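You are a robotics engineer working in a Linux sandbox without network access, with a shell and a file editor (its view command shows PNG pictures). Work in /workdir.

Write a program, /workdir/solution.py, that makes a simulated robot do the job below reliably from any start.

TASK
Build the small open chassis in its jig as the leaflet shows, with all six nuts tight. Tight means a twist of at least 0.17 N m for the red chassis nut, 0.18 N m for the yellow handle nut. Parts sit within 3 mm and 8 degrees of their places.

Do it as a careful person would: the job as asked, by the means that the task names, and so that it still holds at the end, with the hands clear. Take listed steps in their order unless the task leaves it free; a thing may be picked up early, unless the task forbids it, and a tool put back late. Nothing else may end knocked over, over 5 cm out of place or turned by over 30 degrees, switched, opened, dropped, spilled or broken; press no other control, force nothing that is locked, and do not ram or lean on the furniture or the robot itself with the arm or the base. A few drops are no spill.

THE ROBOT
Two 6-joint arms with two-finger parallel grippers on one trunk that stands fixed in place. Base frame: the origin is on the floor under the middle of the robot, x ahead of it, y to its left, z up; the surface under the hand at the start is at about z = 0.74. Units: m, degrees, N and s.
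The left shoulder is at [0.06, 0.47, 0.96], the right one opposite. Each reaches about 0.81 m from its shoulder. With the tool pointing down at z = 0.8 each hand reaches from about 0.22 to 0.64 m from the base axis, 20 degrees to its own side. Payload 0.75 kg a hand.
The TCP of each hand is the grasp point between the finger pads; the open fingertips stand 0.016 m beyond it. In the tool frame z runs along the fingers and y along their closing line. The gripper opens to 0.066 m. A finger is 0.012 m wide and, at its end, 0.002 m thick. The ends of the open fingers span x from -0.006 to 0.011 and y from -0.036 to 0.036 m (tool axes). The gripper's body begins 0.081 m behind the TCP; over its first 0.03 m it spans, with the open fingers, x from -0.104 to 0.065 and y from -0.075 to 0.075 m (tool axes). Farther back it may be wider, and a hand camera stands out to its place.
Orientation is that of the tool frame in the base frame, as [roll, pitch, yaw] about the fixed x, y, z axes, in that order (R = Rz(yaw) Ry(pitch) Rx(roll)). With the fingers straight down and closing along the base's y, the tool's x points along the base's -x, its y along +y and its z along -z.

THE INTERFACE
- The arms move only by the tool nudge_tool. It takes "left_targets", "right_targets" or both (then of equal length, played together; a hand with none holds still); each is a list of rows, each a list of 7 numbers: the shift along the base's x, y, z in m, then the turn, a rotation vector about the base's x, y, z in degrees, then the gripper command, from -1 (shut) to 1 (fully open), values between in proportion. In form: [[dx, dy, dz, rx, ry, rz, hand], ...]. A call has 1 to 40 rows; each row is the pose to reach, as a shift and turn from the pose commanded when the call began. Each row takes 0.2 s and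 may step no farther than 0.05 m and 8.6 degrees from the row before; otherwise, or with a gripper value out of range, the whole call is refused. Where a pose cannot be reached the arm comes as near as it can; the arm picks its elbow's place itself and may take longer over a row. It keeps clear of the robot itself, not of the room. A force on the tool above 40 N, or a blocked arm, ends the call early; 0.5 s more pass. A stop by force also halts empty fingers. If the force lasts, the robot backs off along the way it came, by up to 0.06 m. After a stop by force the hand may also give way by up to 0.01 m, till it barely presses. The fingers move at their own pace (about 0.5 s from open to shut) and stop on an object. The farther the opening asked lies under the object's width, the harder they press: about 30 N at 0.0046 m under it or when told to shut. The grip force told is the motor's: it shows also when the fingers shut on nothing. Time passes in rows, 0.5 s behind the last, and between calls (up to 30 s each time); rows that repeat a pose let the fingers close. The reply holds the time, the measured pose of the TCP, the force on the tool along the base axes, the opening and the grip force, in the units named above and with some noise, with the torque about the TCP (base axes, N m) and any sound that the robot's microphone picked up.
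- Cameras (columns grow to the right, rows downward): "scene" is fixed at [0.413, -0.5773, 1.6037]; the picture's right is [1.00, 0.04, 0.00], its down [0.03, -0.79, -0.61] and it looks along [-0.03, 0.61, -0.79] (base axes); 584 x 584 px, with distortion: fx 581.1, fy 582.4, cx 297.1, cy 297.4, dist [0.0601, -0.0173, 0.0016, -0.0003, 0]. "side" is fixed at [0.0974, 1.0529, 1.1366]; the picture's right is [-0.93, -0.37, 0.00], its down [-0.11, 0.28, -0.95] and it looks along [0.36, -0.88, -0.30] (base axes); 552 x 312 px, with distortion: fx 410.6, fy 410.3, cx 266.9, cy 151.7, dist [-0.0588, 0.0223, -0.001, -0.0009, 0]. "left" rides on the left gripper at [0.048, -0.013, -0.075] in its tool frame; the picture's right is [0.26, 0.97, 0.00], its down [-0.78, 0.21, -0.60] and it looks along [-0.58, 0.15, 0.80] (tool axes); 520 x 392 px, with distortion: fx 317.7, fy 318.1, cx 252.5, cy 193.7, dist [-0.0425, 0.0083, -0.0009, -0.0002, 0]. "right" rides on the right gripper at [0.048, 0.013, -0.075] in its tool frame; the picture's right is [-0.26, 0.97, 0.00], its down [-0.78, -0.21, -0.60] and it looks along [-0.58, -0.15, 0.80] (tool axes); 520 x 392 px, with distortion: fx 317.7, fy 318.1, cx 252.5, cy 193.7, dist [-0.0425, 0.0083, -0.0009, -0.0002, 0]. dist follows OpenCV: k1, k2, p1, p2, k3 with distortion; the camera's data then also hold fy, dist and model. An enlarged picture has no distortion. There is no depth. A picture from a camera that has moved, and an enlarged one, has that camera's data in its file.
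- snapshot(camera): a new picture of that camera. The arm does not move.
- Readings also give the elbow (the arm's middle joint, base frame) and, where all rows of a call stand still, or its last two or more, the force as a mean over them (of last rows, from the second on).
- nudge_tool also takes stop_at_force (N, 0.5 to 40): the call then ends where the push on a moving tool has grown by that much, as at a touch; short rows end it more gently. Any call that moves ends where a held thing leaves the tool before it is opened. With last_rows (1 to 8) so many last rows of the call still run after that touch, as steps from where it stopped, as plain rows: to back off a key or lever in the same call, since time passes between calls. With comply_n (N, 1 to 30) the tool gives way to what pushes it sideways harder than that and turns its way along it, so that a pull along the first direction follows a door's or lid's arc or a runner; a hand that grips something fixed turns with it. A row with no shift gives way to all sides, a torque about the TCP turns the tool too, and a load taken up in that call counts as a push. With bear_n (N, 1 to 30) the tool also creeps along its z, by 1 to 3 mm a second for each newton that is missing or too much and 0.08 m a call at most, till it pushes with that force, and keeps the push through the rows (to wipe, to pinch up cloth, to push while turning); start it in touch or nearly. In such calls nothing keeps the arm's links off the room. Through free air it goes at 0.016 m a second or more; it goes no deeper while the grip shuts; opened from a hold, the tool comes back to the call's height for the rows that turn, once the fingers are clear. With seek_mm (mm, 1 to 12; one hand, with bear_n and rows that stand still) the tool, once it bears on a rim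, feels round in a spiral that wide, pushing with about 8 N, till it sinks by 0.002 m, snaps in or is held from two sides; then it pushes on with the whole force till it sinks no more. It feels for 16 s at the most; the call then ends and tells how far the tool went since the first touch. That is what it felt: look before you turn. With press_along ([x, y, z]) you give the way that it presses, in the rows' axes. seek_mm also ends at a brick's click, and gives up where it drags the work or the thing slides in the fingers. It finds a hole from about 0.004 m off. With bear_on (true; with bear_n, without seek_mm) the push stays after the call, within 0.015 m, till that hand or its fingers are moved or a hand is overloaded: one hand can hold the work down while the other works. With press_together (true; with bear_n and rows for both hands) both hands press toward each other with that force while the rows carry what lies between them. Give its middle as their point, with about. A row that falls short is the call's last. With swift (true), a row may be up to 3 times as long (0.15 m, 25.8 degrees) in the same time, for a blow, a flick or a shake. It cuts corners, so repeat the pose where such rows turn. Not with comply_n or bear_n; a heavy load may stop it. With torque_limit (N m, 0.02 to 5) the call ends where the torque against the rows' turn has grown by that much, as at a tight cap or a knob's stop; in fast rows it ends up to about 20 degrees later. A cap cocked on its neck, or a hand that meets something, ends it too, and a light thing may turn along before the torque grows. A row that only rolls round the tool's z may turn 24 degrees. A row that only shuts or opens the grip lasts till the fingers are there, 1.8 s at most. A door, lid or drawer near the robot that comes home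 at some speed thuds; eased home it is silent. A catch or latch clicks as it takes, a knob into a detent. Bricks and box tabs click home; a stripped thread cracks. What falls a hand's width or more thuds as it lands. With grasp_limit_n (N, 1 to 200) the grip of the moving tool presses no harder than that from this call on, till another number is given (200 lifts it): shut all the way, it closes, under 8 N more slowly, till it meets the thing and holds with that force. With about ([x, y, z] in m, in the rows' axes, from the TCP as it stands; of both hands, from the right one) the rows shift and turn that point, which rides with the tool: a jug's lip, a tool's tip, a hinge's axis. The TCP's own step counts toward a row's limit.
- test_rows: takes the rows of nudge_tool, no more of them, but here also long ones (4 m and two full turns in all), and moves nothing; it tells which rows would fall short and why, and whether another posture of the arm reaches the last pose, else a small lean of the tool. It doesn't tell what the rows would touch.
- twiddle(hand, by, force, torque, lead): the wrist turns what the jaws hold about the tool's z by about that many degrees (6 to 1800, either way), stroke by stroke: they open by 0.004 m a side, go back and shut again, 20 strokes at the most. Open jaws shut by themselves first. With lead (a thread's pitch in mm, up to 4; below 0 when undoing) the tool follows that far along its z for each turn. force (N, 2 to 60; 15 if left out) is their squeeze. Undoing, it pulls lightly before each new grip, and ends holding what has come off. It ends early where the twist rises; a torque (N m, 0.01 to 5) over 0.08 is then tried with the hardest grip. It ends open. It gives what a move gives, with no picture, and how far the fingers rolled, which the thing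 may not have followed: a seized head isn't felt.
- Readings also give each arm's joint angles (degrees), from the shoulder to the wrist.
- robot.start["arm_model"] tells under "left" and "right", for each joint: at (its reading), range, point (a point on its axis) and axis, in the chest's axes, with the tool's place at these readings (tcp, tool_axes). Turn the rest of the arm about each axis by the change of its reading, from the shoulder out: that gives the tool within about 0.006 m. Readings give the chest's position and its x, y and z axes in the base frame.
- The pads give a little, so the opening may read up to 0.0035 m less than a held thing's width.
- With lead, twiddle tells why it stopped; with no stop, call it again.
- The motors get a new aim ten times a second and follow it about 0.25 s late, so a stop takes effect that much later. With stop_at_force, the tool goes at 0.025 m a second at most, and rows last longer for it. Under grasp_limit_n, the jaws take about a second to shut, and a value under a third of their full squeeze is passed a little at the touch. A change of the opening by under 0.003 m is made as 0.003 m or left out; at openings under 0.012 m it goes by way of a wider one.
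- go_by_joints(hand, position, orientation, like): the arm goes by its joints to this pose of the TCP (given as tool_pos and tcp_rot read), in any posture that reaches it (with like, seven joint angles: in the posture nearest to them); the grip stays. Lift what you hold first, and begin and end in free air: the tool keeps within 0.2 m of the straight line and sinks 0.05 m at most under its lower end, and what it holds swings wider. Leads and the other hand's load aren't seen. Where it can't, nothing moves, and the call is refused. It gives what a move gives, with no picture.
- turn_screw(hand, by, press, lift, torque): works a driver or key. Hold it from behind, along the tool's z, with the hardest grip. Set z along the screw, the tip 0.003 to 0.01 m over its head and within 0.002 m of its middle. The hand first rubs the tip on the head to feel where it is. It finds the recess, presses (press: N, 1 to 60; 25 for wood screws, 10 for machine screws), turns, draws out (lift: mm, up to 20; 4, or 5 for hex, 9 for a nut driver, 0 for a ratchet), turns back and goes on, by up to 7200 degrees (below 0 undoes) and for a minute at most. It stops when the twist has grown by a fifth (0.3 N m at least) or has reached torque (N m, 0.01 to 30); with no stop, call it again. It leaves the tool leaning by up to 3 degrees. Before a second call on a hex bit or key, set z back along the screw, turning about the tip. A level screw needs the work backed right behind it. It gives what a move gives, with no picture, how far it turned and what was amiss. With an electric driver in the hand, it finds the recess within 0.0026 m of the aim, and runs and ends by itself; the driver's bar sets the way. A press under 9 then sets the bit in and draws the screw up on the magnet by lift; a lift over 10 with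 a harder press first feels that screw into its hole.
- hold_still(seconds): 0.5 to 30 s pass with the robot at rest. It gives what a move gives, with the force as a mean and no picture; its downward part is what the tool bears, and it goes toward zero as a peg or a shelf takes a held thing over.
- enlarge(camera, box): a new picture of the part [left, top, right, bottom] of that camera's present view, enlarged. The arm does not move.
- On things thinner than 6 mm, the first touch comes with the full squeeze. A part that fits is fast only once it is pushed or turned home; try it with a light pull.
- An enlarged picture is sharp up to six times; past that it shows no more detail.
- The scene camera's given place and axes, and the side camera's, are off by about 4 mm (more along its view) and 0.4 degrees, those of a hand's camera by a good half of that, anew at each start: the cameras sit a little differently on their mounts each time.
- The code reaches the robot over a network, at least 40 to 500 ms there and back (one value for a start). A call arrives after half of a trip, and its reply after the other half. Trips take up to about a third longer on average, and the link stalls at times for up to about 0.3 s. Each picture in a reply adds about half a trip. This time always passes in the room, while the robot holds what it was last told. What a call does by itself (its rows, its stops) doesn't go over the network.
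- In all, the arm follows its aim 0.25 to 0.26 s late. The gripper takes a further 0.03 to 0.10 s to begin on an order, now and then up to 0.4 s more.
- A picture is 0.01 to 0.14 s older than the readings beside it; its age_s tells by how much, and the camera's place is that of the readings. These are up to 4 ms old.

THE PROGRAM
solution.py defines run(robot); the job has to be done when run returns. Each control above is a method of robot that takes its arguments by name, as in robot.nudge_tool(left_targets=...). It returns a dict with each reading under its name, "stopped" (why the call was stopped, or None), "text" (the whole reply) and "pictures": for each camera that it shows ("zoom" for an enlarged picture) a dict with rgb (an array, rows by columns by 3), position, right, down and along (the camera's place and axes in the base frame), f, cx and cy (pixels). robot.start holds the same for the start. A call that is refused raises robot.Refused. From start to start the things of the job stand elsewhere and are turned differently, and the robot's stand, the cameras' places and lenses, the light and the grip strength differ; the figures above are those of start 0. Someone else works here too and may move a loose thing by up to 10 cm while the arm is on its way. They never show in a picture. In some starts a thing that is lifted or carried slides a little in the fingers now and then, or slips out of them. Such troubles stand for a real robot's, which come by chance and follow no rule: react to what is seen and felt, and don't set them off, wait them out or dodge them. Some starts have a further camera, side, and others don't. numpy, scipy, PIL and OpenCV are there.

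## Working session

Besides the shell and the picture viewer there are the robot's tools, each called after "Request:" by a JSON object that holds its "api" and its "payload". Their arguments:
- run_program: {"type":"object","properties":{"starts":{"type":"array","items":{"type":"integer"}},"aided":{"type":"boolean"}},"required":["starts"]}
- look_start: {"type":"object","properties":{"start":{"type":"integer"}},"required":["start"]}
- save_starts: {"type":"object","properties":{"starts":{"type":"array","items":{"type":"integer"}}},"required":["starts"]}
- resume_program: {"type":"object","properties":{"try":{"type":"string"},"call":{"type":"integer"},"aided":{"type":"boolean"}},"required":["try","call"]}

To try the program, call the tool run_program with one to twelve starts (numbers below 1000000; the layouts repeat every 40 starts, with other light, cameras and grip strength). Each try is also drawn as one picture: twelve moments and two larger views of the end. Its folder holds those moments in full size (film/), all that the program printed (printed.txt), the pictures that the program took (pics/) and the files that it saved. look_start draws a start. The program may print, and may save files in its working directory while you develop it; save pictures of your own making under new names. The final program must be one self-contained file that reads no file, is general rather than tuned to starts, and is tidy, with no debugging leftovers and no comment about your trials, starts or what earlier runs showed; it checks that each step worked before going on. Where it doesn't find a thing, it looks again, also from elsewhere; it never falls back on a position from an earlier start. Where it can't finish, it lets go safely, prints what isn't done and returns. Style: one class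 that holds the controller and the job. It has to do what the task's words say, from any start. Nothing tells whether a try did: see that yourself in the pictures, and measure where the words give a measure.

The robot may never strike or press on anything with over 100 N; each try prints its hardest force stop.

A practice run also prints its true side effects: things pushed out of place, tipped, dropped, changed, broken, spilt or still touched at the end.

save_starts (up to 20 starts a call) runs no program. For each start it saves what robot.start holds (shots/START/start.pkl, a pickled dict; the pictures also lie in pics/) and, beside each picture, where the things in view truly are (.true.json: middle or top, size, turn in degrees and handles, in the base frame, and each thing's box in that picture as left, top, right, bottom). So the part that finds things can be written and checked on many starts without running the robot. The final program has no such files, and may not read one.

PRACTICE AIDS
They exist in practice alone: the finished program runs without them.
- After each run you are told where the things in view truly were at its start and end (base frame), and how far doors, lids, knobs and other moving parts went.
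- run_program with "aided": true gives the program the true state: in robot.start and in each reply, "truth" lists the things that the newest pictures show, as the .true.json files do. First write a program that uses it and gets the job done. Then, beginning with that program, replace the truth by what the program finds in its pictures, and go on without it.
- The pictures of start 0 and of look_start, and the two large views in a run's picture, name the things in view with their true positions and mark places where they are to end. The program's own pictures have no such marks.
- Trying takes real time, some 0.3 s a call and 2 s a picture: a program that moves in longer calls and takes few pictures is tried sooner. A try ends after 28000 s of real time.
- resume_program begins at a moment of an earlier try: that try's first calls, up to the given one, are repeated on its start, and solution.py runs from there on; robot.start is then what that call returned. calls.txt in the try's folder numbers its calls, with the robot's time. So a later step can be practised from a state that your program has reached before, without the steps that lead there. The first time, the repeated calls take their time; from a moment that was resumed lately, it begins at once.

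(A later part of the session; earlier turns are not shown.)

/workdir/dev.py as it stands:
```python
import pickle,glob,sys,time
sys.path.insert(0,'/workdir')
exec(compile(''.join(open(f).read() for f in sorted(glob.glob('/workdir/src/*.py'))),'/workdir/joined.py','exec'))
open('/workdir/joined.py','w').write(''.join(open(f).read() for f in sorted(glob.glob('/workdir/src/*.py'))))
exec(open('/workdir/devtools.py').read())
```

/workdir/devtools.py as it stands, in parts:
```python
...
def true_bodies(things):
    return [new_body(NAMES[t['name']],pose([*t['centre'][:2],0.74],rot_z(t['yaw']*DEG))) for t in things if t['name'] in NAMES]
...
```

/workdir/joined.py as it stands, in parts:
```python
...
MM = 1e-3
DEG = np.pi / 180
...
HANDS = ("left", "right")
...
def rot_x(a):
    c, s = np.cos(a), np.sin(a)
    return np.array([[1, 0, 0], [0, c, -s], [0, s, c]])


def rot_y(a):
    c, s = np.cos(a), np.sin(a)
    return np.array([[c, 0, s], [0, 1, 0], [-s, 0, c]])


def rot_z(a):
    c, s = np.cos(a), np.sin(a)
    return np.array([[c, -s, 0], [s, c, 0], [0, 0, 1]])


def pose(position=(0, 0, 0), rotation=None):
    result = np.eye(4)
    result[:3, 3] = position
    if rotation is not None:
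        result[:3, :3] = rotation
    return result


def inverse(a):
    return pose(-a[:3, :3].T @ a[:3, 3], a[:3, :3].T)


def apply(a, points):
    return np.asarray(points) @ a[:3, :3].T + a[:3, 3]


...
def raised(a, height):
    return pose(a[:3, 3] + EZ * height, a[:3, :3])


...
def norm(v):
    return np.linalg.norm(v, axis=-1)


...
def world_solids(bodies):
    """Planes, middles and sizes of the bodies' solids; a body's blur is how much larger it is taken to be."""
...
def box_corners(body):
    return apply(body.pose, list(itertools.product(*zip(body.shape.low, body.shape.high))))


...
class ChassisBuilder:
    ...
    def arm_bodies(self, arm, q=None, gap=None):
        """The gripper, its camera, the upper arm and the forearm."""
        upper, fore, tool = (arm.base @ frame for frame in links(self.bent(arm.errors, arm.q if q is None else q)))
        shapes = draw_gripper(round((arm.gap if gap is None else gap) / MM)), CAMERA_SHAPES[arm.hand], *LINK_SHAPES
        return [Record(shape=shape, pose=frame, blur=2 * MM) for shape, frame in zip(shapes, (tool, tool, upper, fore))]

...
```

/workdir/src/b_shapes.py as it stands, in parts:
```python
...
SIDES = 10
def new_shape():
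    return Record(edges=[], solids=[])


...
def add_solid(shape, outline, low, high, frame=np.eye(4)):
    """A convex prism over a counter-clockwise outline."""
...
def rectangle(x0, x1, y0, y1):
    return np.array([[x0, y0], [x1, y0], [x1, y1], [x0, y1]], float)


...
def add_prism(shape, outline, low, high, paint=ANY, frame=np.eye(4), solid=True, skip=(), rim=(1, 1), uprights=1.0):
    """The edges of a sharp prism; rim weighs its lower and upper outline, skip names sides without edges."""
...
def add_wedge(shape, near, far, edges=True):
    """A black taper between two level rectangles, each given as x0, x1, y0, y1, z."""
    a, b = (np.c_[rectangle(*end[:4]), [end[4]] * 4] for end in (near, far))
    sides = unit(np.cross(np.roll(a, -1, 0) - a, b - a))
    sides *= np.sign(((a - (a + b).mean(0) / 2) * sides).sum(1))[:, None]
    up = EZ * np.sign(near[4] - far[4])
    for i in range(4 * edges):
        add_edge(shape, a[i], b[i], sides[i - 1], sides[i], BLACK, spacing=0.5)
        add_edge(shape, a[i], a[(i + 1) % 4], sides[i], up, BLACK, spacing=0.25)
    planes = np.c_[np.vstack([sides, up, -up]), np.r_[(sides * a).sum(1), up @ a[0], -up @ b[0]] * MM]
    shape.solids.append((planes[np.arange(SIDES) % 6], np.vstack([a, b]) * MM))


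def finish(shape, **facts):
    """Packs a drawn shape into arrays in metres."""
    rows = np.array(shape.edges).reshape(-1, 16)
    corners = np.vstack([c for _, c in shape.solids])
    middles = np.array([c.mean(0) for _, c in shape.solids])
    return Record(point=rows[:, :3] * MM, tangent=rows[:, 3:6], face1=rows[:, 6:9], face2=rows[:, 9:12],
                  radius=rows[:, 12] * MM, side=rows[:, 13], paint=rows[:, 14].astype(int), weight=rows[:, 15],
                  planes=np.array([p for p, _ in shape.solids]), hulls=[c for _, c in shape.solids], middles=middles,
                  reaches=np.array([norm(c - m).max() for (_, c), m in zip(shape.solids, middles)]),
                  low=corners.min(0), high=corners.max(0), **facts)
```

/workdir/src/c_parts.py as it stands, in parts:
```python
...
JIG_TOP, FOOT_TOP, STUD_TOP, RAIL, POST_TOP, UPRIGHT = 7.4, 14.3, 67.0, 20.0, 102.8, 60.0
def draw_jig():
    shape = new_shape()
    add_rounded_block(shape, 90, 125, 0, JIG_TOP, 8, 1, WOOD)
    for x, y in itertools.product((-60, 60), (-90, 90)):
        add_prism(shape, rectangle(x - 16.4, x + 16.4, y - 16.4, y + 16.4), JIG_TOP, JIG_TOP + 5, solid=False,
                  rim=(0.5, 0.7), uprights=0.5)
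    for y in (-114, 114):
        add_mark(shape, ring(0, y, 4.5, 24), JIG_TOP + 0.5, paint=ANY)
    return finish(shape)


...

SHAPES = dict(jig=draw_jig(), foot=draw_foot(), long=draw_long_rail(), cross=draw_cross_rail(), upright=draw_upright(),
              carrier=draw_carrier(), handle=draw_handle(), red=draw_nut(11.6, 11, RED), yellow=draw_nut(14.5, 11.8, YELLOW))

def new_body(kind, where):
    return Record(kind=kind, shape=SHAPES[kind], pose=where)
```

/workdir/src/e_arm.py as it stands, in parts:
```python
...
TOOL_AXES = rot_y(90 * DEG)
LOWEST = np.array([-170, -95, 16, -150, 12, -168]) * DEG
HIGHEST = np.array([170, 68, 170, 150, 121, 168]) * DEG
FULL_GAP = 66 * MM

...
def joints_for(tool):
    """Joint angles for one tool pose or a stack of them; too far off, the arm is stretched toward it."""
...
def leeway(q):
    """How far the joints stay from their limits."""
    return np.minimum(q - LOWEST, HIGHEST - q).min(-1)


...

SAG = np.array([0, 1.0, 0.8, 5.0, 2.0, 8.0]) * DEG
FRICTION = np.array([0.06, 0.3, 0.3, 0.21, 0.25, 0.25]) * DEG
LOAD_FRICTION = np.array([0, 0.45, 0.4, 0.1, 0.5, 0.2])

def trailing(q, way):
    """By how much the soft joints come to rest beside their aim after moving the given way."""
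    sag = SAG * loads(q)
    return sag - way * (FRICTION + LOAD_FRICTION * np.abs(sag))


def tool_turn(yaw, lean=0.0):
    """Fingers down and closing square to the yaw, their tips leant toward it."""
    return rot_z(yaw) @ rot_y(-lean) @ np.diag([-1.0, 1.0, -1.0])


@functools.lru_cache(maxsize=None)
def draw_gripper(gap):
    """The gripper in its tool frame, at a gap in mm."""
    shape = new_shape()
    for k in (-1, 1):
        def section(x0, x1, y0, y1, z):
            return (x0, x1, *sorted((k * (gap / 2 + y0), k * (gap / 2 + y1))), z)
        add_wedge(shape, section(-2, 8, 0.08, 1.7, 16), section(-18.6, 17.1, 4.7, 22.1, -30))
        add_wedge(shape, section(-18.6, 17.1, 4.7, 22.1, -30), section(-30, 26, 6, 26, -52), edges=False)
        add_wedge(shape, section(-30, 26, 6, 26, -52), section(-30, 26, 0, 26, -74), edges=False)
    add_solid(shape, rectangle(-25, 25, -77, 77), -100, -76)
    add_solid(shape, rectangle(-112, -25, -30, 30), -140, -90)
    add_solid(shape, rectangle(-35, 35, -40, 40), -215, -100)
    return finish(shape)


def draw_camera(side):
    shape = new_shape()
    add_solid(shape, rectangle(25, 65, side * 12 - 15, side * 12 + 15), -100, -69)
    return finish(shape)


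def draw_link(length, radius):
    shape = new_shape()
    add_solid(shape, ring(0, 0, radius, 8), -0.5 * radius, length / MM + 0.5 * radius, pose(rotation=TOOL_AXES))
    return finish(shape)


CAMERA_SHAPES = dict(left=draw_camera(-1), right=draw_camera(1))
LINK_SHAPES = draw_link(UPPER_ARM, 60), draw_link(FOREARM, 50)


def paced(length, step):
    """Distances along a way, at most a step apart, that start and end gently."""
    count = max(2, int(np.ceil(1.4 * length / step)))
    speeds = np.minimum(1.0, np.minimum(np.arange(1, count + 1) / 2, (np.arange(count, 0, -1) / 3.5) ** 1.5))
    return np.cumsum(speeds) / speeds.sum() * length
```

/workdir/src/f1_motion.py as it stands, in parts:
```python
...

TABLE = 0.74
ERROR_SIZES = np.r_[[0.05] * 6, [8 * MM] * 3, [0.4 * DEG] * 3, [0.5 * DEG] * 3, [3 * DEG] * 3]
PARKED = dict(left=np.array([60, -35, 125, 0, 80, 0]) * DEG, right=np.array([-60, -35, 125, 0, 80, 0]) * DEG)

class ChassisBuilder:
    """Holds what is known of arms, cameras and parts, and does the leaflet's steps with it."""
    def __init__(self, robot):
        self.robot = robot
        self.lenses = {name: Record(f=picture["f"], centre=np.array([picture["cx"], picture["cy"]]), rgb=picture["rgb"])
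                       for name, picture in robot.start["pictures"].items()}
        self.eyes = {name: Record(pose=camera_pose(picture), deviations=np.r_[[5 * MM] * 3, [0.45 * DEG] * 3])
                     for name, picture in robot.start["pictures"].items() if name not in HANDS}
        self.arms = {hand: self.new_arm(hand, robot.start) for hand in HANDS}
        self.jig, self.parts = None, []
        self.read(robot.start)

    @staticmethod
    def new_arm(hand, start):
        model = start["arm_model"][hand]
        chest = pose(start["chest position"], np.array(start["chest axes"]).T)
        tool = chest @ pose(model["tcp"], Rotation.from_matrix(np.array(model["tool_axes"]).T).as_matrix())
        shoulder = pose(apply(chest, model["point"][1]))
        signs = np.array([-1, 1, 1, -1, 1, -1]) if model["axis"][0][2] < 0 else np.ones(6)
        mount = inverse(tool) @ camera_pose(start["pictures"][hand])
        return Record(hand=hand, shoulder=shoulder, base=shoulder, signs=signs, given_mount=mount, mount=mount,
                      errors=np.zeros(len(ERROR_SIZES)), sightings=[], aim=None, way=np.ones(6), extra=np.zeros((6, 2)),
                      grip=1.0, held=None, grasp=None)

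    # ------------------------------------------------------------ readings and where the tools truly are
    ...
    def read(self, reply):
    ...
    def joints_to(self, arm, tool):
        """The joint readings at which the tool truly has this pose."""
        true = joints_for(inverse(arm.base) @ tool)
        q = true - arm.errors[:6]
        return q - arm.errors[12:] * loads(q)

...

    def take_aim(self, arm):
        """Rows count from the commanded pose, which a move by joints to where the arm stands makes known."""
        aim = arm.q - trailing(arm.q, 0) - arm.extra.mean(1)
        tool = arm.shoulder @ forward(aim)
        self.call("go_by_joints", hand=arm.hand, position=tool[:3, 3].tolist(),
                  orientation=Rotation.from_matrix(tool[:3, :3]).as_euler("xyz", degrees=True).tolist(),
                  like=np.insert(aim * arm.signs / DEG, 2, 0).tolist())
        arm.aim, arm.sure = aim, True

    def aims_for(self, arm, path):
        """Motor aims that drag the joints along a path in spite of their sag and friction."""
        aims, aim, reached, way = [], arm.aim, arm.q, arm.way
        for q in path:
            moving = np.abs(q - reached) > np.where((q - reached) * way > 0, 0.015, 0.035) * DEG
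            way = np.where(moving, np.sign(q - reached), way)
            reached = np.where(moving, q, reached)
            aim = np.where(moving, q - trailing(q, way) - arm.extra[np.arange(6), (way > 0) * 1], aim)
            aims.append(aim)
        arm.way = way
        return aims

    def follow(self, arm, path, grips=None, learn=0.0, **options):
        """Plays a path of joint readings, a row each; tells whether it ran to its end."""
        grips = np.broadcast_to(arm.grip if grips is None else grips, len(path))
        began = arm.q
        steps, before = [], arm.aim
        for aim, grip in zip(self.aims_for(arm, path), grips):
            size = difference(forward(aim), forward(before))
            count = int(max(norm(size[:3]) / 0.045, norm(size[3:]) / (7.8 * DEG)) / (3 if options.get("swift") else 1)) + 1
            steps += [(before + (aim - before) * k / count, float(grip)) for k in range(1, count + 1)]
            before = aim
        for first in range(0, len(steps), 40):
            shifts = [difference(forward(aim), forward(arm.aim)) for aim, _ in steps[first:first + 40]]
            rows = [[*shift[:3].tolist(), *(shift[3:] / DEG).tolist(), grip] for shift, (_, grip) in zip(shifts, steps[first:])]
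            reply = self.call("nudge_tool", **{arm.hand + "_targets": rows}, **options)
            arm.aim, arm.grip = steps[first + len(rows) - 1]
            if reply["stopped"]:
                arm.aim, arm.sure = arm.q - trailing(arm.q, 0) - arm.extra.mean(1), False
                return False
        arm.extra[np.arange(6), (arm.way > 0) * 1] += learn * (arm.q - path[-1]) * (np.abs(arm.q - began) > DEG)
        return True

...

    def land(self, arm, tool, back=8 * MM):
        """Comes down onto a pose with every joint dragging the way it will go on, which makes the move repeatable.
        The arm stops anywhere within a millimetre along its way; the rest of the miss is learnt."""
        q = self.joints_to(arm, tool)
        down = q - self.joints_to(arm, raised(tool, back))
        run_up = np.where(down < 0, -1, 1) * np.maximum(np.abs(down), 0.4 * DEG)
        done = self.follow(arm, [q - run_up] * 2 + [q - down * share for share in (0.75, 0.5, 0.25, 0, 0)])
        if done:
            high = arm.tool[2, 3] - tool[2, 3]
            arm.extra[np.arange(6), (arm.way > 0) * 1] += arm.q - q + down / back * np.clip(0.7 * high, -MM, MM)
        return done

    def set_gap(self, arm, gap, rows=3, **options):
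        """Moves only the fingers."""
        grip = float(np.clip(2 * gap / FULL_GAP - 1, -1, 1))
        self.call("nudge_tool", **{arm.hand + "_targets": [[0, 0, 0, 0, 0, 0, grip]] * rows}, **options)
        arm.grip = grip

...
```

View /workdir/pics/m1.png

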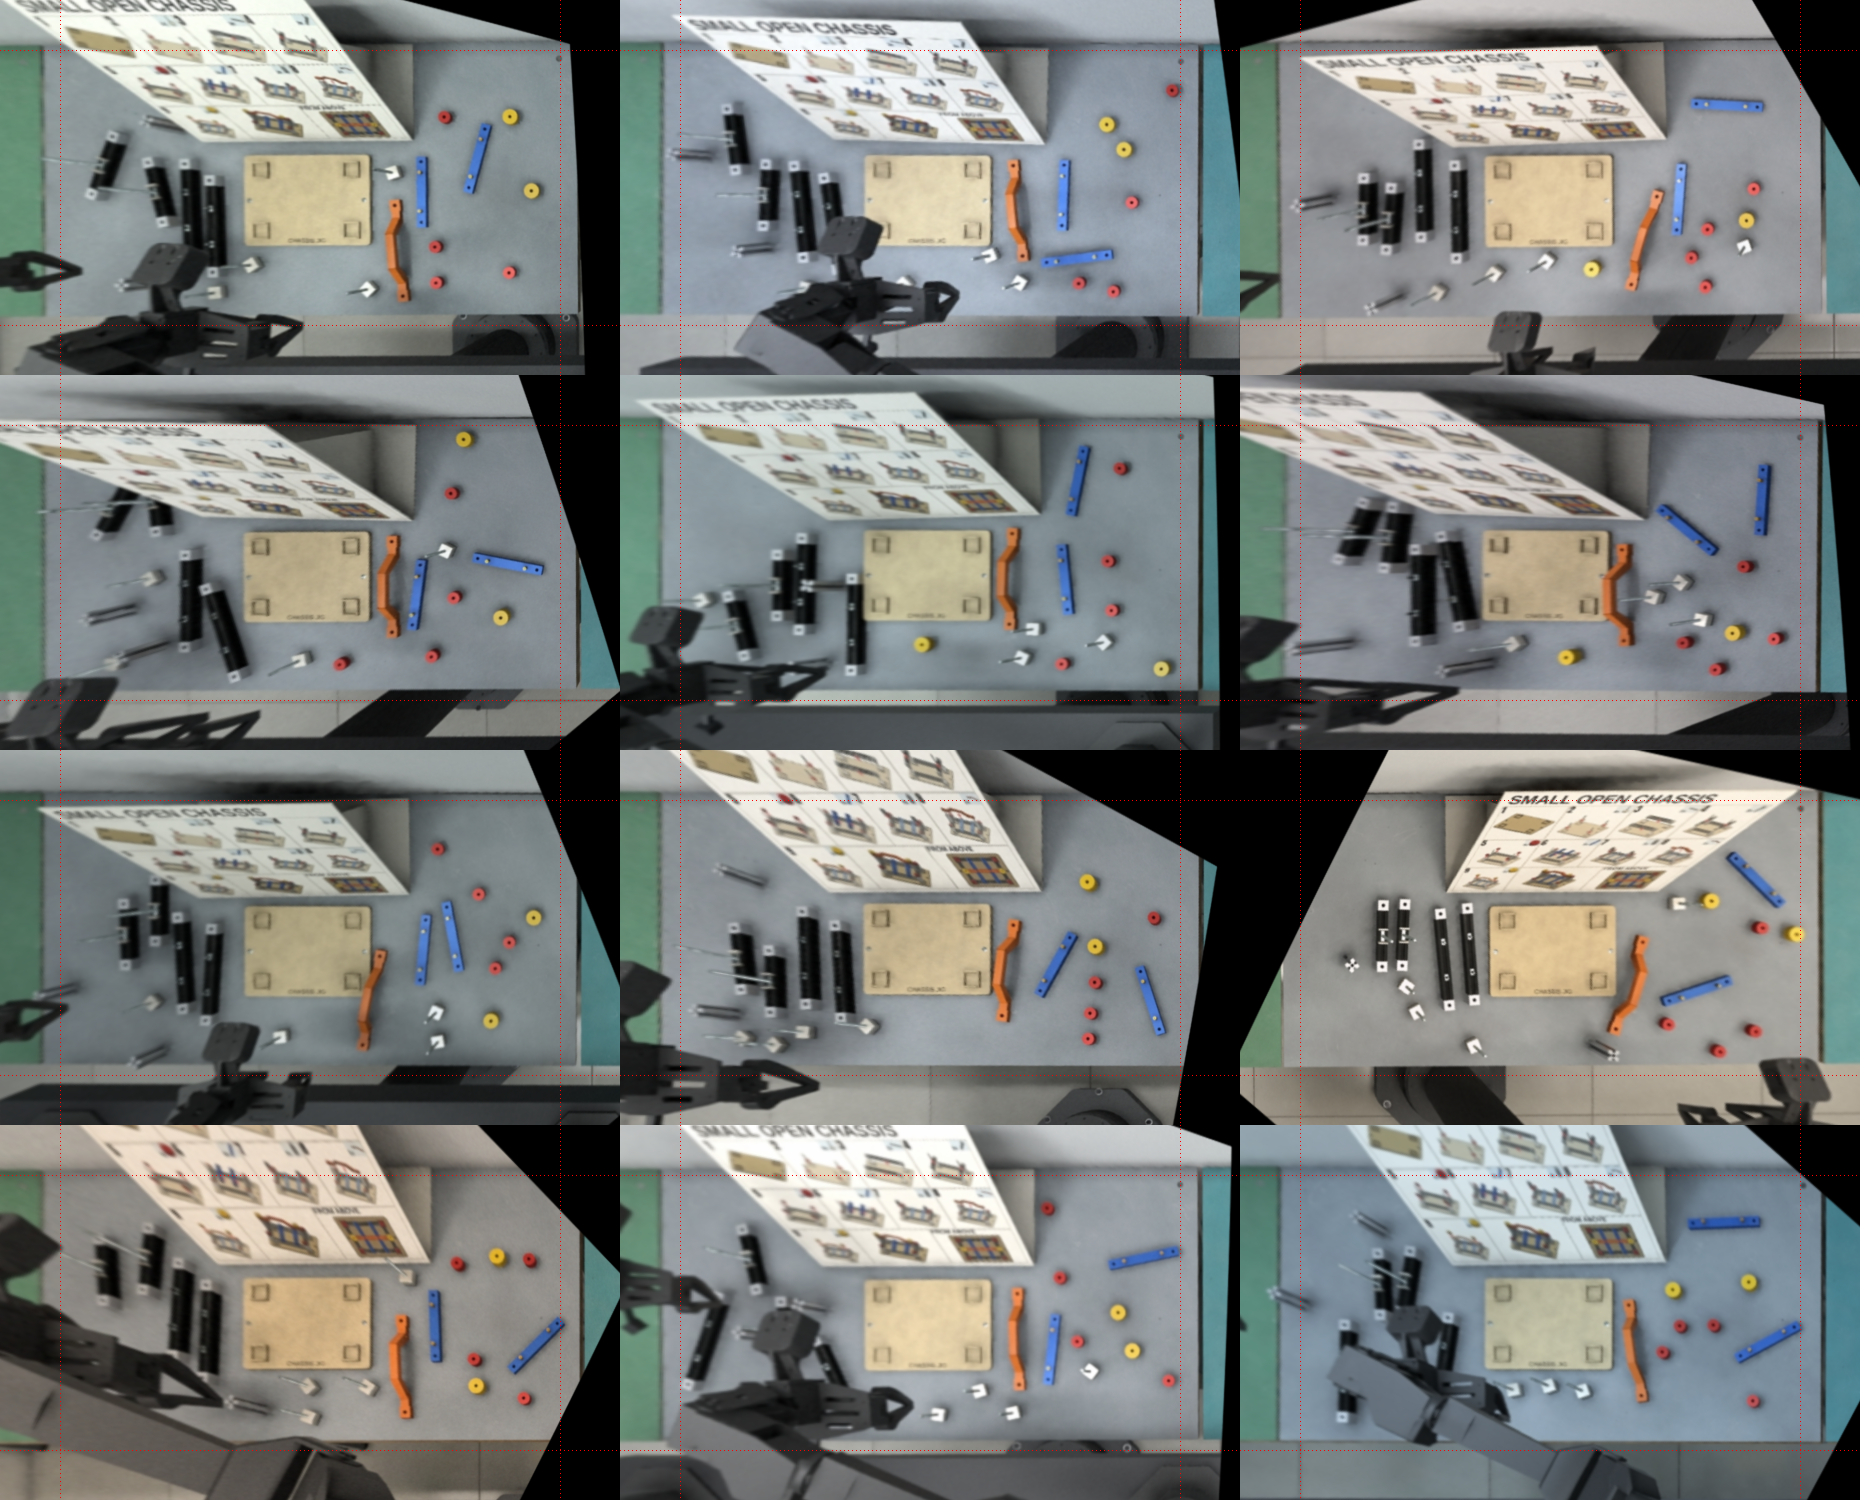

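```bash
cd /workdir && python3 - <<'E'
s=open('src/b_shapes.py').read()
s=s.replace("shape.solids.append((planes[np.arange(SIDES) % 6], np.vstack([a, b]) * MM))","shape.solids.append((planes[np.arange(SIDES) % 6], np.stack([a, b], 1).reshape(-1, 3) * MM))")
s=s.replace('''def finish(shape, **facts):
    """Packs a drawn shape into arrays in metres."""
''','''def edge_cloud(hulls, spacing):
    """Points along the edges of prisms whose corners are listed in pairs, one from each end."""
    points = []
    for hull in hulls:
        for a, b in zip(np.vstack([hull[::2], hull]), np.vstack([hull[1::2], np.roll(hull, 2, 0)])):
            points.append(np.linspace(a, b, int(norm(b - a) / spacing) + 2))
    points = np.vstack(points)
    return points[np.unique((points / MM / 1.5).round(), axis=0, return_index=True)[1]]


def finish(shape, spacing=4 * MM):
    """Packs a drawn shape into arrays in metres."""
''')
s=s.replace('''planes=np.array([p for p, _ in shape.solids]), hulls=[c for _, c in shape.solids], middles=middles,''','''planes=np.array([p for p, _ in shape.solids]), middles=middles,
                  cloud=edge_cloud([c for _, c in shape.solids], spacing),''')
s=s.replace("low=corners.min(0), high=corners.max(0), **facts)","low=corners.min(0), high=corners.max(0))")
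open('src/b_shapes.py','w').write(s)

s=open('src/c_parts.py').read()
s=s.replace('''JIG_TOP + 5, solid=False,
                  rim=(0.5, 0.7), uprights=0.5)
''','''JIG_TOP + 5, solid=False,
                  rim=(0.5, 0.7), uprights=0.5)
        add_solid(shape, rectangle(x - 16.4, x + 16.4, y - 16.4, y + 16.4), 0, JIG_TOP + 4.4)
''')
s=s.replace('''SHAPES = dict(jig=draw_jig(), foot''','''def draw_leaflet():
    shape = new_shape()
    add_prism(shape, rectangle(0, 302, -212, 212), -3, 0, frame=pose(rotation=rot_y(-60 * DEG)), rim=(0, 1), uprights=0)
    add_solid(shape, [[2, 0], [190, 0], [153, 260]], -212, 212, pose(rotation=rot_x(90 * DEG)))
    return finish(shape, 8 * MM)


def draw_bench():
    """The table and the wall behind it, round the jig that is screwed to it."""
    shape = new_shape()
    add_solid(shape, rectangle(-232, 312, -1200, 1200), -100, 0)
    add_solid(shape, rectangle(305, 500, -1200, 1200), -100, 1000)
    return finish(shape, 1.0)


SHAPES = dict(leaflet=draw_leaflet(), bench=draw_bench(),
              jig=draw_jig(), foot''')
s=s.replace('''def new_body(kind, where):
    return Record(kind=kind, shape=SHAPES[kind], pose=where)
''','''def new_body(kind, where):
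    return Record(kind=kind, shape=SHAPES[kind], pose=where, place=None)


def new_kind(count, turns, width, tip, grips, holes, seat, meet, places, yaw=0):
    """turns: in how many ways it looks the same. It is held over its width, with the fingertips at the height tip,
    at one of the grips along it. Its holes meet what they go over at the height meet and end at seat; places are
    in the jig's frame."""
    return Record(count=count, turns=turns, width=width * MM, tip=tip * MM, grips=np.array(grips) * MM,
                  holes=np.array([[x * MM, 0, 0] for x in holes]), depth=(meet - seat) * MM,
                  places=[pose(np.array([x, y, seat]) * MM, rot_z(yaw * DEG)) for x, y in places])


CORNERS = [(60, 90), (60, -90), (-60, 90), (-60, -90)]
ENDS = [(0, 90), (0, -90)]
LONG_SEAT = JIG_TOP + FOOT_TOP
CROSS_SEAT, STUD_TIP, POST_TIP = LONG_SEAT + RAIL, JIG_TOP + STUD_TOP, LONG_SEAT + RAIL + POST_TOP
HANDLE_SEAT = CROSS_SEAT + RAIL + UPRIGHT
KINDS = dict(
    foot=new_kind(4, 4, 24, 7.5, [0], [0], JIG_TOP, JIG_TOP + 5, CORNERS),
    long=new_kind(2, 2, 20, 6, range(-90, 91, 15), [-90, 90], LONG_SEAT, STUD_TIP, [(60, 0), (-60, 0)], 90),
    cross=new_kind(2, 2, 20, 6, range(-60, 61, 10), [-60, 60], CROSS_SEAT, STUD_TIP, ENDS),
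    red=new_kind(4, 24, 24, 5, [0], [0], CROSS_SEAT + RAIL, STUD_TIP, CORNERS),
    carrier=new_kind(2, 2, 18, 2.5, range(-60, 61, 10), [-60, 60], CROSS_SEAT, LONG_SEAT + 29.7, [(0, 35), (0, -35)]),
    upright=new_kind(2, 4, 20, 44, [0], [0], CROSS_SEAT + RAIL, POST_TIP, ENDS),
    handle=new_kind(1, 2, 16, 24, range(-24, 25, 8), [-90, 90], HANDLE_SEAT, POST_TIP, [(0, 0)], 90),
    yellow=new_kind(2, 24, 30, 5, [0], [0], HANDLE_SEAT + 10, POST_TIP, ENDS))
''')
open('src/c_parts.py','w').write(s)

s=open('src/e_arm.py').read()
s=s.replace("HIGHEST = np.array([170, 68,","HIGHEST = np.array([170, 69,")
s=s.replace('''SAG = np.array([0, 1.0, 0.8, 5.0, 2.0, 8.0]) * DEG
FRICTION = np.array([0.06, 0.3, 0.3, 0.21, 0.25, 0.25]) * DEG
LOAD_FRICTION = np.array([0, 0.45, 0.4, 0.1, 0.5, 0.2])''','''SAG = np.array([0, 1.0, 0.75, 5.0, 2.0, 5.0]) * DEG
FRICTION = np.array([0.12, 0.25, 0.28, 0.15, 0.2, 0.23]) * DEG
LOAD_FRICTION = np.array([0, 0.5, 0.45, 0.1, 0.5, 0.2])''')
s=s.replace('''    add_solid(shape, rectangle(-35, 35, -40, 40), -215, -100)
    return finish(shape)''','''    add_solid(shape, rectangle(-35, 35, -40, 40), -215, -100)
    return finish(shape, 15 * MM)''')
s=s.replace('''-100, -69)
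    return finish(shape)''','''-100, -69)
    return finish(shape, 15 * MM)''')
s=s.replace('''pose(rotation=TOOL_AXES))
    return finish(shape)''','''pose(rotation=TOOL_AXES))
    return finish(shape, 30 * MM)''')
s+='''@functools.lru_cache(maxsize=None)
def grasps_for(name):
    """Tool poses in a part's frame, and how awkward each is."""
    kind, poses, costs = KINDS[name], [], []
    for x, lean in itertools.product(kind.grips, np.arange(-40, 56, 5) * DEG):
        turn = tool_turn(0, lean)
        poses.append(pose(np.array([x, 0, kind.tip + 5 * MM * abs(np.sin(lean))]) - turn @ FINGERTIP, turn))
        costs.append((lean / (28 * DEG)) ** 2 * (1 if lean >= 0 else 3) + (x / (45 * MM)) ** 2)
    return np.array(poses), np.array(costs)


def strain(q):
    """How awkward postures are; infinite for those that cannot be taken."""
    cost = (np.maximum(50 * DEG - q[..., 2], 0) / (20 * DEG)) ** 2 + (np.maximum(6 * DEG - leeway(q), 0) / (4 * DEG)) ** 2
    return np.where(leeway(q) < 0, np.inf, cost + 0.1 * q[..., 5] ** 2)


# ---------------------------------------------------------------- keeping clear

def obstacles(bodies):
    return Record(points=np.vstack([apply(body.pose, body.shape.cloud) for body in bodies]), solids=world_solids(bodies))


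def point_distance(points, solids, limit):
    """About how near the points come to the solids, up to a limit."""
    planes, middles, reaches = solids
    points = points[((points > (middles - reaches[:, None]).min(0) - limit) &
                     (points < (middles + reaches[:, None]).max(0) + limit)).all(1)]
    squares = (points ** 2).sum(1)[:, None] - 2 * points @ middles.T + (middles ** 2).sum(1)
    point, solid = np.nonzero(squares < (reaches + limit) ** 2)
    outside = np.einsum("nkj,nj->nk", planes[solid, :, :3], points[point]) - planes[solid, :, 3]
    return outside.max(1).min(initial=limit)


def clearance(bodies, scene, limit=0.01):
    own = obstacles(bodies)
    return min(point_distance(scene.points, own.solids, limit), point_distance(own.points, scene.solids, limit))


'''
s=s.replace("FULL_GAP = 66 * MM","FULL_GAP, FINGERTIP = 66 * MM, np.array([3, 0, 16]) * MM")
open('src/e_arm.py','w').write(s)

s=open('src/f1_motion.py').read()
s=s.replace('''            aim = np.where(moving, q - trailing(q, way) - arm.extra[np.arange(6), (way > 0) * 1], aim)
            aims.append(aim)''','''            dragged = q - trailing(q, way) - arm.extra[np.arange(6), (way > 0) * 1]
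            aim = np.where(still, self.resting_aim(arm), np.where(moving, dragged, aim))
            aims.append(aim)''')
s=s.replace('''        aims, aim, reached, way = [], arm.aim, arm.q, arm.way
''','''        aims, aim, reached, way = [], arm.aim, arm.q, arm.way
        still = np.abs(np.array(path) - arm.q).max(0) < 0.035 * DEG
''')
s=s.replace('''"""Motor aims that drag the joints along a path in spite of their sag and friction."""''','''"""Motor aims that drag the joints along a path in spite of their sag and friction, and rest those that stay."""''')
s=s.replace('''    def take_aim(self, arm):''','''    @staticmethod
    def resting_aim(arm):
        return arm.q - trailing(arm.q, 0) - arm.extra.mean(1)

    def take_aim(self, arm):''')
s=s.replace("        aim = arm.q - trailing(arm.q, 0) - arm.extra.mean(1)\n","        aim = self.resting_aim(arm)\n")
s=s.replace("arm.aim, arm.sure = arm.q - trailing(arm.q, 0) - arm.extra.mean(1), False","arm.aim, arm.sure = self.resting_aim(arm), False")
a=s.index("    def land(");b=s.index("    def set_gap(")
s=s[:a]+'''    def land(self, arm, tool, gain=0.5, back=7 * MM):
        """Comes down onto a pose with every joint dragging the way it will go on, and learns from the miss.
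        The base joint is left where it is if that is right."""
        q = self.joints_to(arm, tool)
        down = q - self.joints_to(arm, raised(tool, back))
        run_up = np.where(down < 0, -1, 1) * np.maximum(np.abs(down), 0.4 * DEG)
        down[0], run_up[0] = 0, 0
        if abs(q[0] - arm.q[0]) < 0.035 * DEG:
            q[0] = arm.q[0]
        began = arm.q
        done = self.follow(arm, [q - run_up] * 2 + [q - down * share for share in (0.75, 0.5, 0.25, 0, 0)])
        if done:
            miss = (arm.q - q) * np.r_[q[0] != began[0], [1] * 5]
            arm.extra[np.arange(6), (arm.way > 0) * 1] += gain * miss
        return done

'''+s[b:]
open('src/f1_motion.py','w').write(s)
E
cat > src/f3_planning.py <<'E'
    # ------------------------------------------------------------ planning

    def furniture(self):
        return [new_body("bench", self.jig.pose), self.jig, self.leaflet]

    def standing(self, *left_out):
        """The parts that stand on the table or in the jig."""
        left_out = [*left_out, *(arm.held for arm in self.arms.values())]
        return [part for part in self.parts if not any(part is other for other in left_out)]

    def hand_bodies(self, arm, tool, gap):
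        return [Record(shape=shape, pose=tool, blur=0) for shape in (draw_gripper(round(gap / MM)), CAMERA_SHAPES[arm.hand])]

    def moving_bodies(self, arm, q):
        """The arm with what it holds."""
        bodies = self.arm_bodies(arm, q)
        return bodies + ([new_body(arm.held.kind, bodies[0].pose @ arm.grasp)] if arm.held else [])

    def rough_joints(self, arm, tools):
        return joints_for(inverse(arm.base) @ tools) - arm.errors[:6]

    def grip_costs(self, arm, name, where, rise):
        """For each grasp and each like way of turning a part there: the tool's pose and the strain to reach it."""
        turns = np.array([pose(rotation=rot_z(2 * np.pi * k / KINDS[name].turns)) for k in range(KINDS[name].turns)])
        tools = where @ turns @ grasps_for(name)[0][:, None]
        above = tools.copy()
        above[..., 2, 3] += rise
        q, q_above = self.rough_joints(arm, tools), self.rough_joints(arm, above)
        costs = np.maximum(strain(q), strain(q_above))
        return tools, np.where(np.abs(q - q_above).max(-1) < 60 * DEG, costs, np.inf)

    def new_stop(self, name, where, rise, play, scene, **facts):
        """A spot where a part is taken or left, with the open fingers' play on each side."""
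        return Record(name=name, where=where, rise=rise, gap=KINDS[name].width + 2 * play, scene=scene, known={},
                      reach={hand: self.grip_costs(arm, name, where, rise) for hand, arm in self.arms.items()}, **facts)

    def best_turn(self, stop, hand, grasp):
        """The cost and the tool pose of the best way to use a grasp at a stop, crowding counted in."""
        if (hand, grasp) not in stop.known:
            best, (tools, costs) = (np.inf, None), stop.reach[hand]
            for turn in np.argsort(costs[grasp]):
                if costs[grasp, turn] >= best[0]:
                    break
                tool, room = tools[grasp, turn], 8 * MM
                for height in (0, 10 * MM, 25 * MM, 50 * MM):
                    if room > LEAST_ROOM:
                        room = clearance(self.hand_bodies(self.arms[hand], raised(tool, height), stop.gap), stop.scene, room)
                cost = costs[grasp, turn] + 0.4 * (8 * MM / room - 1) ** 1.5 if room > LEAST_ROOM else np.inf
                best = min(best, (cost, tool), key=lambda option: option[0])
            stop.known[hand, grasp] = best
        return stop.known[hand, grasp]

    def grasp_cost(self, name, hand, grasp):
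        """How awkward a grasp is; infinite if the part itself is in the gripper's way."""
        if (name, hand, grasp) not in self.grasp_costs:
            poses, costs = grasps_for(name)
            hands = self.hand_bodies(self.arms[hand], poses[grasp], KINDS[name].width + 8 * MM)
            room = clearance(hands, obstacles([new_body(name, np.eye(4))]))
            self.grasp_costs[name, hand, grasp] = costs[grasp] if room > 3.5 * MM else np.inf
        return self.grasp_costs[name, hand, grasp]

    def best_carry(self, sources, targets, bound=np.inf):
        """The cheapest way for one hand to take a part from a source to a target, or None."""
        name, options, best = sources[0].name, [], None
        for source, target, hand in itertools.product(sources, targets, HANDS):
            least = grasps_for(name)[1] + source.reach[hand][1].min(1) + target.reach[hand][1].min(1) + source.cost + target.cost
            options += [(least[grasp], source, target, hand, grasp) for grasp in np.nonzero(least < bound)[0]]
        for least, source, target, hand, grasp in sorted(options, key=lambda option: option[0]):
            if least >= bound:
                break
            cost = self.grasp_cost(name, hand, grasp) + source.cost + target.cost
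            for stop in (source, target):
                cost += self.best_turn(stop, hand, grasp)[0] if cost < bound else 0
            if cost < bound:
                bound = cost
                best = Record(cost=cost, arm=self.arms[hand], grasp=grasps_for(name)[0][grasp], source=source, target=target,
                              take=source.known[hand, grasp][1], leave=target.known[hand, grasp][1])
        return best

    def source_for(self, part):
        return self.new_stop(part.kind, part.pose, 0.1, OPEN_PLAY, obstacles(self.furniture() + self.standing(part)),
                             part=part, cost=0.0)

    def target_for(self, name, place, scene):
        return self.new_stop(name, self.jig.pose @ place, KINDS[name].depth + 0.03, RELEASE_PLAY, scene, place=place, cost=0.0)

    def free_spots(self, part, scene):
        """Stops on the table, clear of everything, where a part can be put down to be taken anew."""
        kind, spots = KINDS[part.kind], []
        around = obstacles([self.jig, self.leaflet] + self.standing(part))
        yaws = np.arange(0, 360 / kind.turns, 22.5) * DEG
        for x, y, yaw in itertools.product(np.arange(-0.19, 0.1, 0.03), np.arange(-0.42, 0.43, 0.03), yaws):
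            body = new_body(part.kind, self.jig.pose @ pose([x, y, 0], rot_z(yaw)))
            corners = apply(inverse(self.jig.pose), box_corners(body))
            if corners[:, 0].min() > -0.21 and np.abs(corners[:, 1]).max() < 0.51:
                spots.append((body.pose[0, 3] + 1.5 * abs(body.pose[1, 3]), body))
        stops = []
        for _, body in sorted(spots, key=lambda spot: spot[0]):
            room = clearance([body], around, 25 * MM)
            if room > 10 * MM and len(stops) < 40:
                stops.append(self.new_stop(part.kind, body.pose, 0.1, OPEN_PLAY, scene, place=None,
                                           cost=0.5 * (25 * MM / room - 1)))
        return stops

    def plan(self, parts, places):
        """The next carry for like parts: into a place, or onto the table where a better grasp can be had."""
        sources = [self.source_for(part) for part in parts]
        scene = obstacles(self.furniture() + self.standing())
        targets = [self.target_for(parts[0].kind, place, scene) for place in places]
        best = self.best_carry(sources, targets)
        bound = best.cost if best else np.inf
        for source in sources if bound > RELAY_COST else []:
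            for spot in self.free_spots(source.part, source.scene):
                second = self.best_carry([spot], targets, bound - RELAY_COST)
                first = second and self.best_carry([source], [spot], bound - RELAY_COST - second.cost)
                if first:
                    best, bound = first, first.cost + second.cost + RELAY_COST
                    first.then = second
        return best

E
python3 - <<'E'
s=open('/workdir/src/f1_motion.py').read()
s=s.replace("TABLE = 0.74\n","TABLE = 0.74\nOPEN_PLAY, RELEASE_PLAY, LEAST_ROOM, RELAY_COST = 6 * MM, 3 * MM, 1.5 * MM, 3.0\n")
s=s.replace("self.jig, self.parts = None, []","self.jig, self.leaflet, self.parts, self.grasp_costs = None, None, [], {}")
open('/workdir/src/f1_motion.py','w').write(s)
E
cat > p1.py <<'E'
from dev import *
JP=pickle.load(open('jigs.pkl','rb'))
def world(n):
    r=pickle.load(open(f'shots/{n}/start.pkl','rb')); s=ChassisBuilder(Record(start=r))
    s.jig=new_body('jig',JP[n]); s.leaflet=new_body('leaflet',JP[n]@pose([.12,0,0])); T={}
    for f in glob.glob(f'shots/{n}/pics/*.true.json'):
        for t in json.load(open(f))['things']: T[tuple(t['centre'])]=t
    s.parts=true_bodies(T.values()); return s
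def desc(c):
    lean=np.arctan2(c.grasp[0,2],-c.grasp[2,2])/DEG; x=apply(c.grasp,FINGERTIP)[0]*1e3
    return f'{c.arm.hand[0]}{c.cost:.1f}/l{lean:.0f}/x{x:.0f}'
if __name__=='__main__':
  for n in map(int,sys.argv[1:]):
    s=world(n); out=[]; t0=time.time()
    for name,kind in KINDS.items():
        out.append('| '+name)
        for place in kind.places:
            loose=[p for p in s.parts if p.kind==name and p.place is None]
            if not loose: p=new_body(name,s.jig.pose@place); p.place=place; s.parts.append(p); continue
            c=s.plan(loose,[place])
            if c is None: out.append('NONE'); p=loose[0]
            else: p=c.source.part; out.append(desc(c)+('>'+desc(c.then) if c.target.place is None else ''))
            p.pose=s.jig.pose@place; p.place=place
    print(n,(JP[n][:2,3]*1e3).round(),round(time.time()-t0),' '.join(out),flush=True)
E
python3 p1.py 0 2 12 13
```

```text
0 [475. 145.] 39 | foot l0.8/l0/x0 l2.2/l20/x0 l0.9/l0/x0 r2.2/l25/x0 | long l0.2/l5/x0 l0.1/l0/x0 | cross l0.4/l10/x-20 l0.5/l10/x-20 | red l1.0/l20/x0 l1.3/l25/x0 r1.4/l30/x0>l0.3/l0/x0 | carrier r2.2/l10/x0>l1.6/l10/x-20 r2.3/l10/x0>l1.6/l10/x-20 | upright l0.1/l0/x0 l0.6/l20/x0 | handle l0.7/l15/x-8 | yellow
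2 [473.  -3.] 10 | foot l1.2/l10/x0 r1.1/l10/x0 l0.9/l0/x0 r0.9/l0/x0 | long l2.5/l25/x-30 l0.9/l-5/x15 | cross l0.5/l10/x-20 l0.5/l10/x-20>r0.5/l10/x-20 | red r3.8/l45/x0 r0.6/l10/x0 r1.6/l25/x0 | carrier r2.6/l25/x-20 r1.6/l10/x-20 | upright l0.2/l10/x0 l4.0/l50/x0 | handle r1.2/l25/x-8 | yellow
12 [528. 105.] 45 | foot l1.0/l5/x0 NONE l1.4/l10/x0 r2.2/l20/x0 | long l1.9/l25/x-30 l0.6/l0/x30 | cross l0.4/l10/x-20 l2.0/l20/x-30 | red r0.3/l0/x0>l0.5/l10/x0 r3.5/l40/x0 r0.3/l0/x0>l0.3/l0/x0 | carrier r2.2/l0/x0>l1.5/l10/x-20 NONE | upright l0.1/l5/x0 l2.6/l40/x0 | handle r0.4/l10/x-16>l0.7/l20/x-8 | yellow
13 [533.   1.] 30 | foot l2.6/l30/x0 l0.0/l0/x0>r2.2/l30/x0 l0.9/l0/x0 l0.2/l0/x0>r0.9/l0/x0 | long l8.1/l40/x-90 l1.5/l15/x-15 | cross l0.5/l10/x-20 l0.5/l10/x-20>r0.5/l10/x-20 | red r0.3/l0/x0>l1.4/l25/x0 r1.4/l25/x0 r2.5/l35/x0 | carrier r5.1/l40/x-40 r3.0/l10/x-40 | upright l0.9/l25/x0 l0.0/l0/x0>r0.9/l25/x0 | handle r3.0/l40/x-16 | yellow
```

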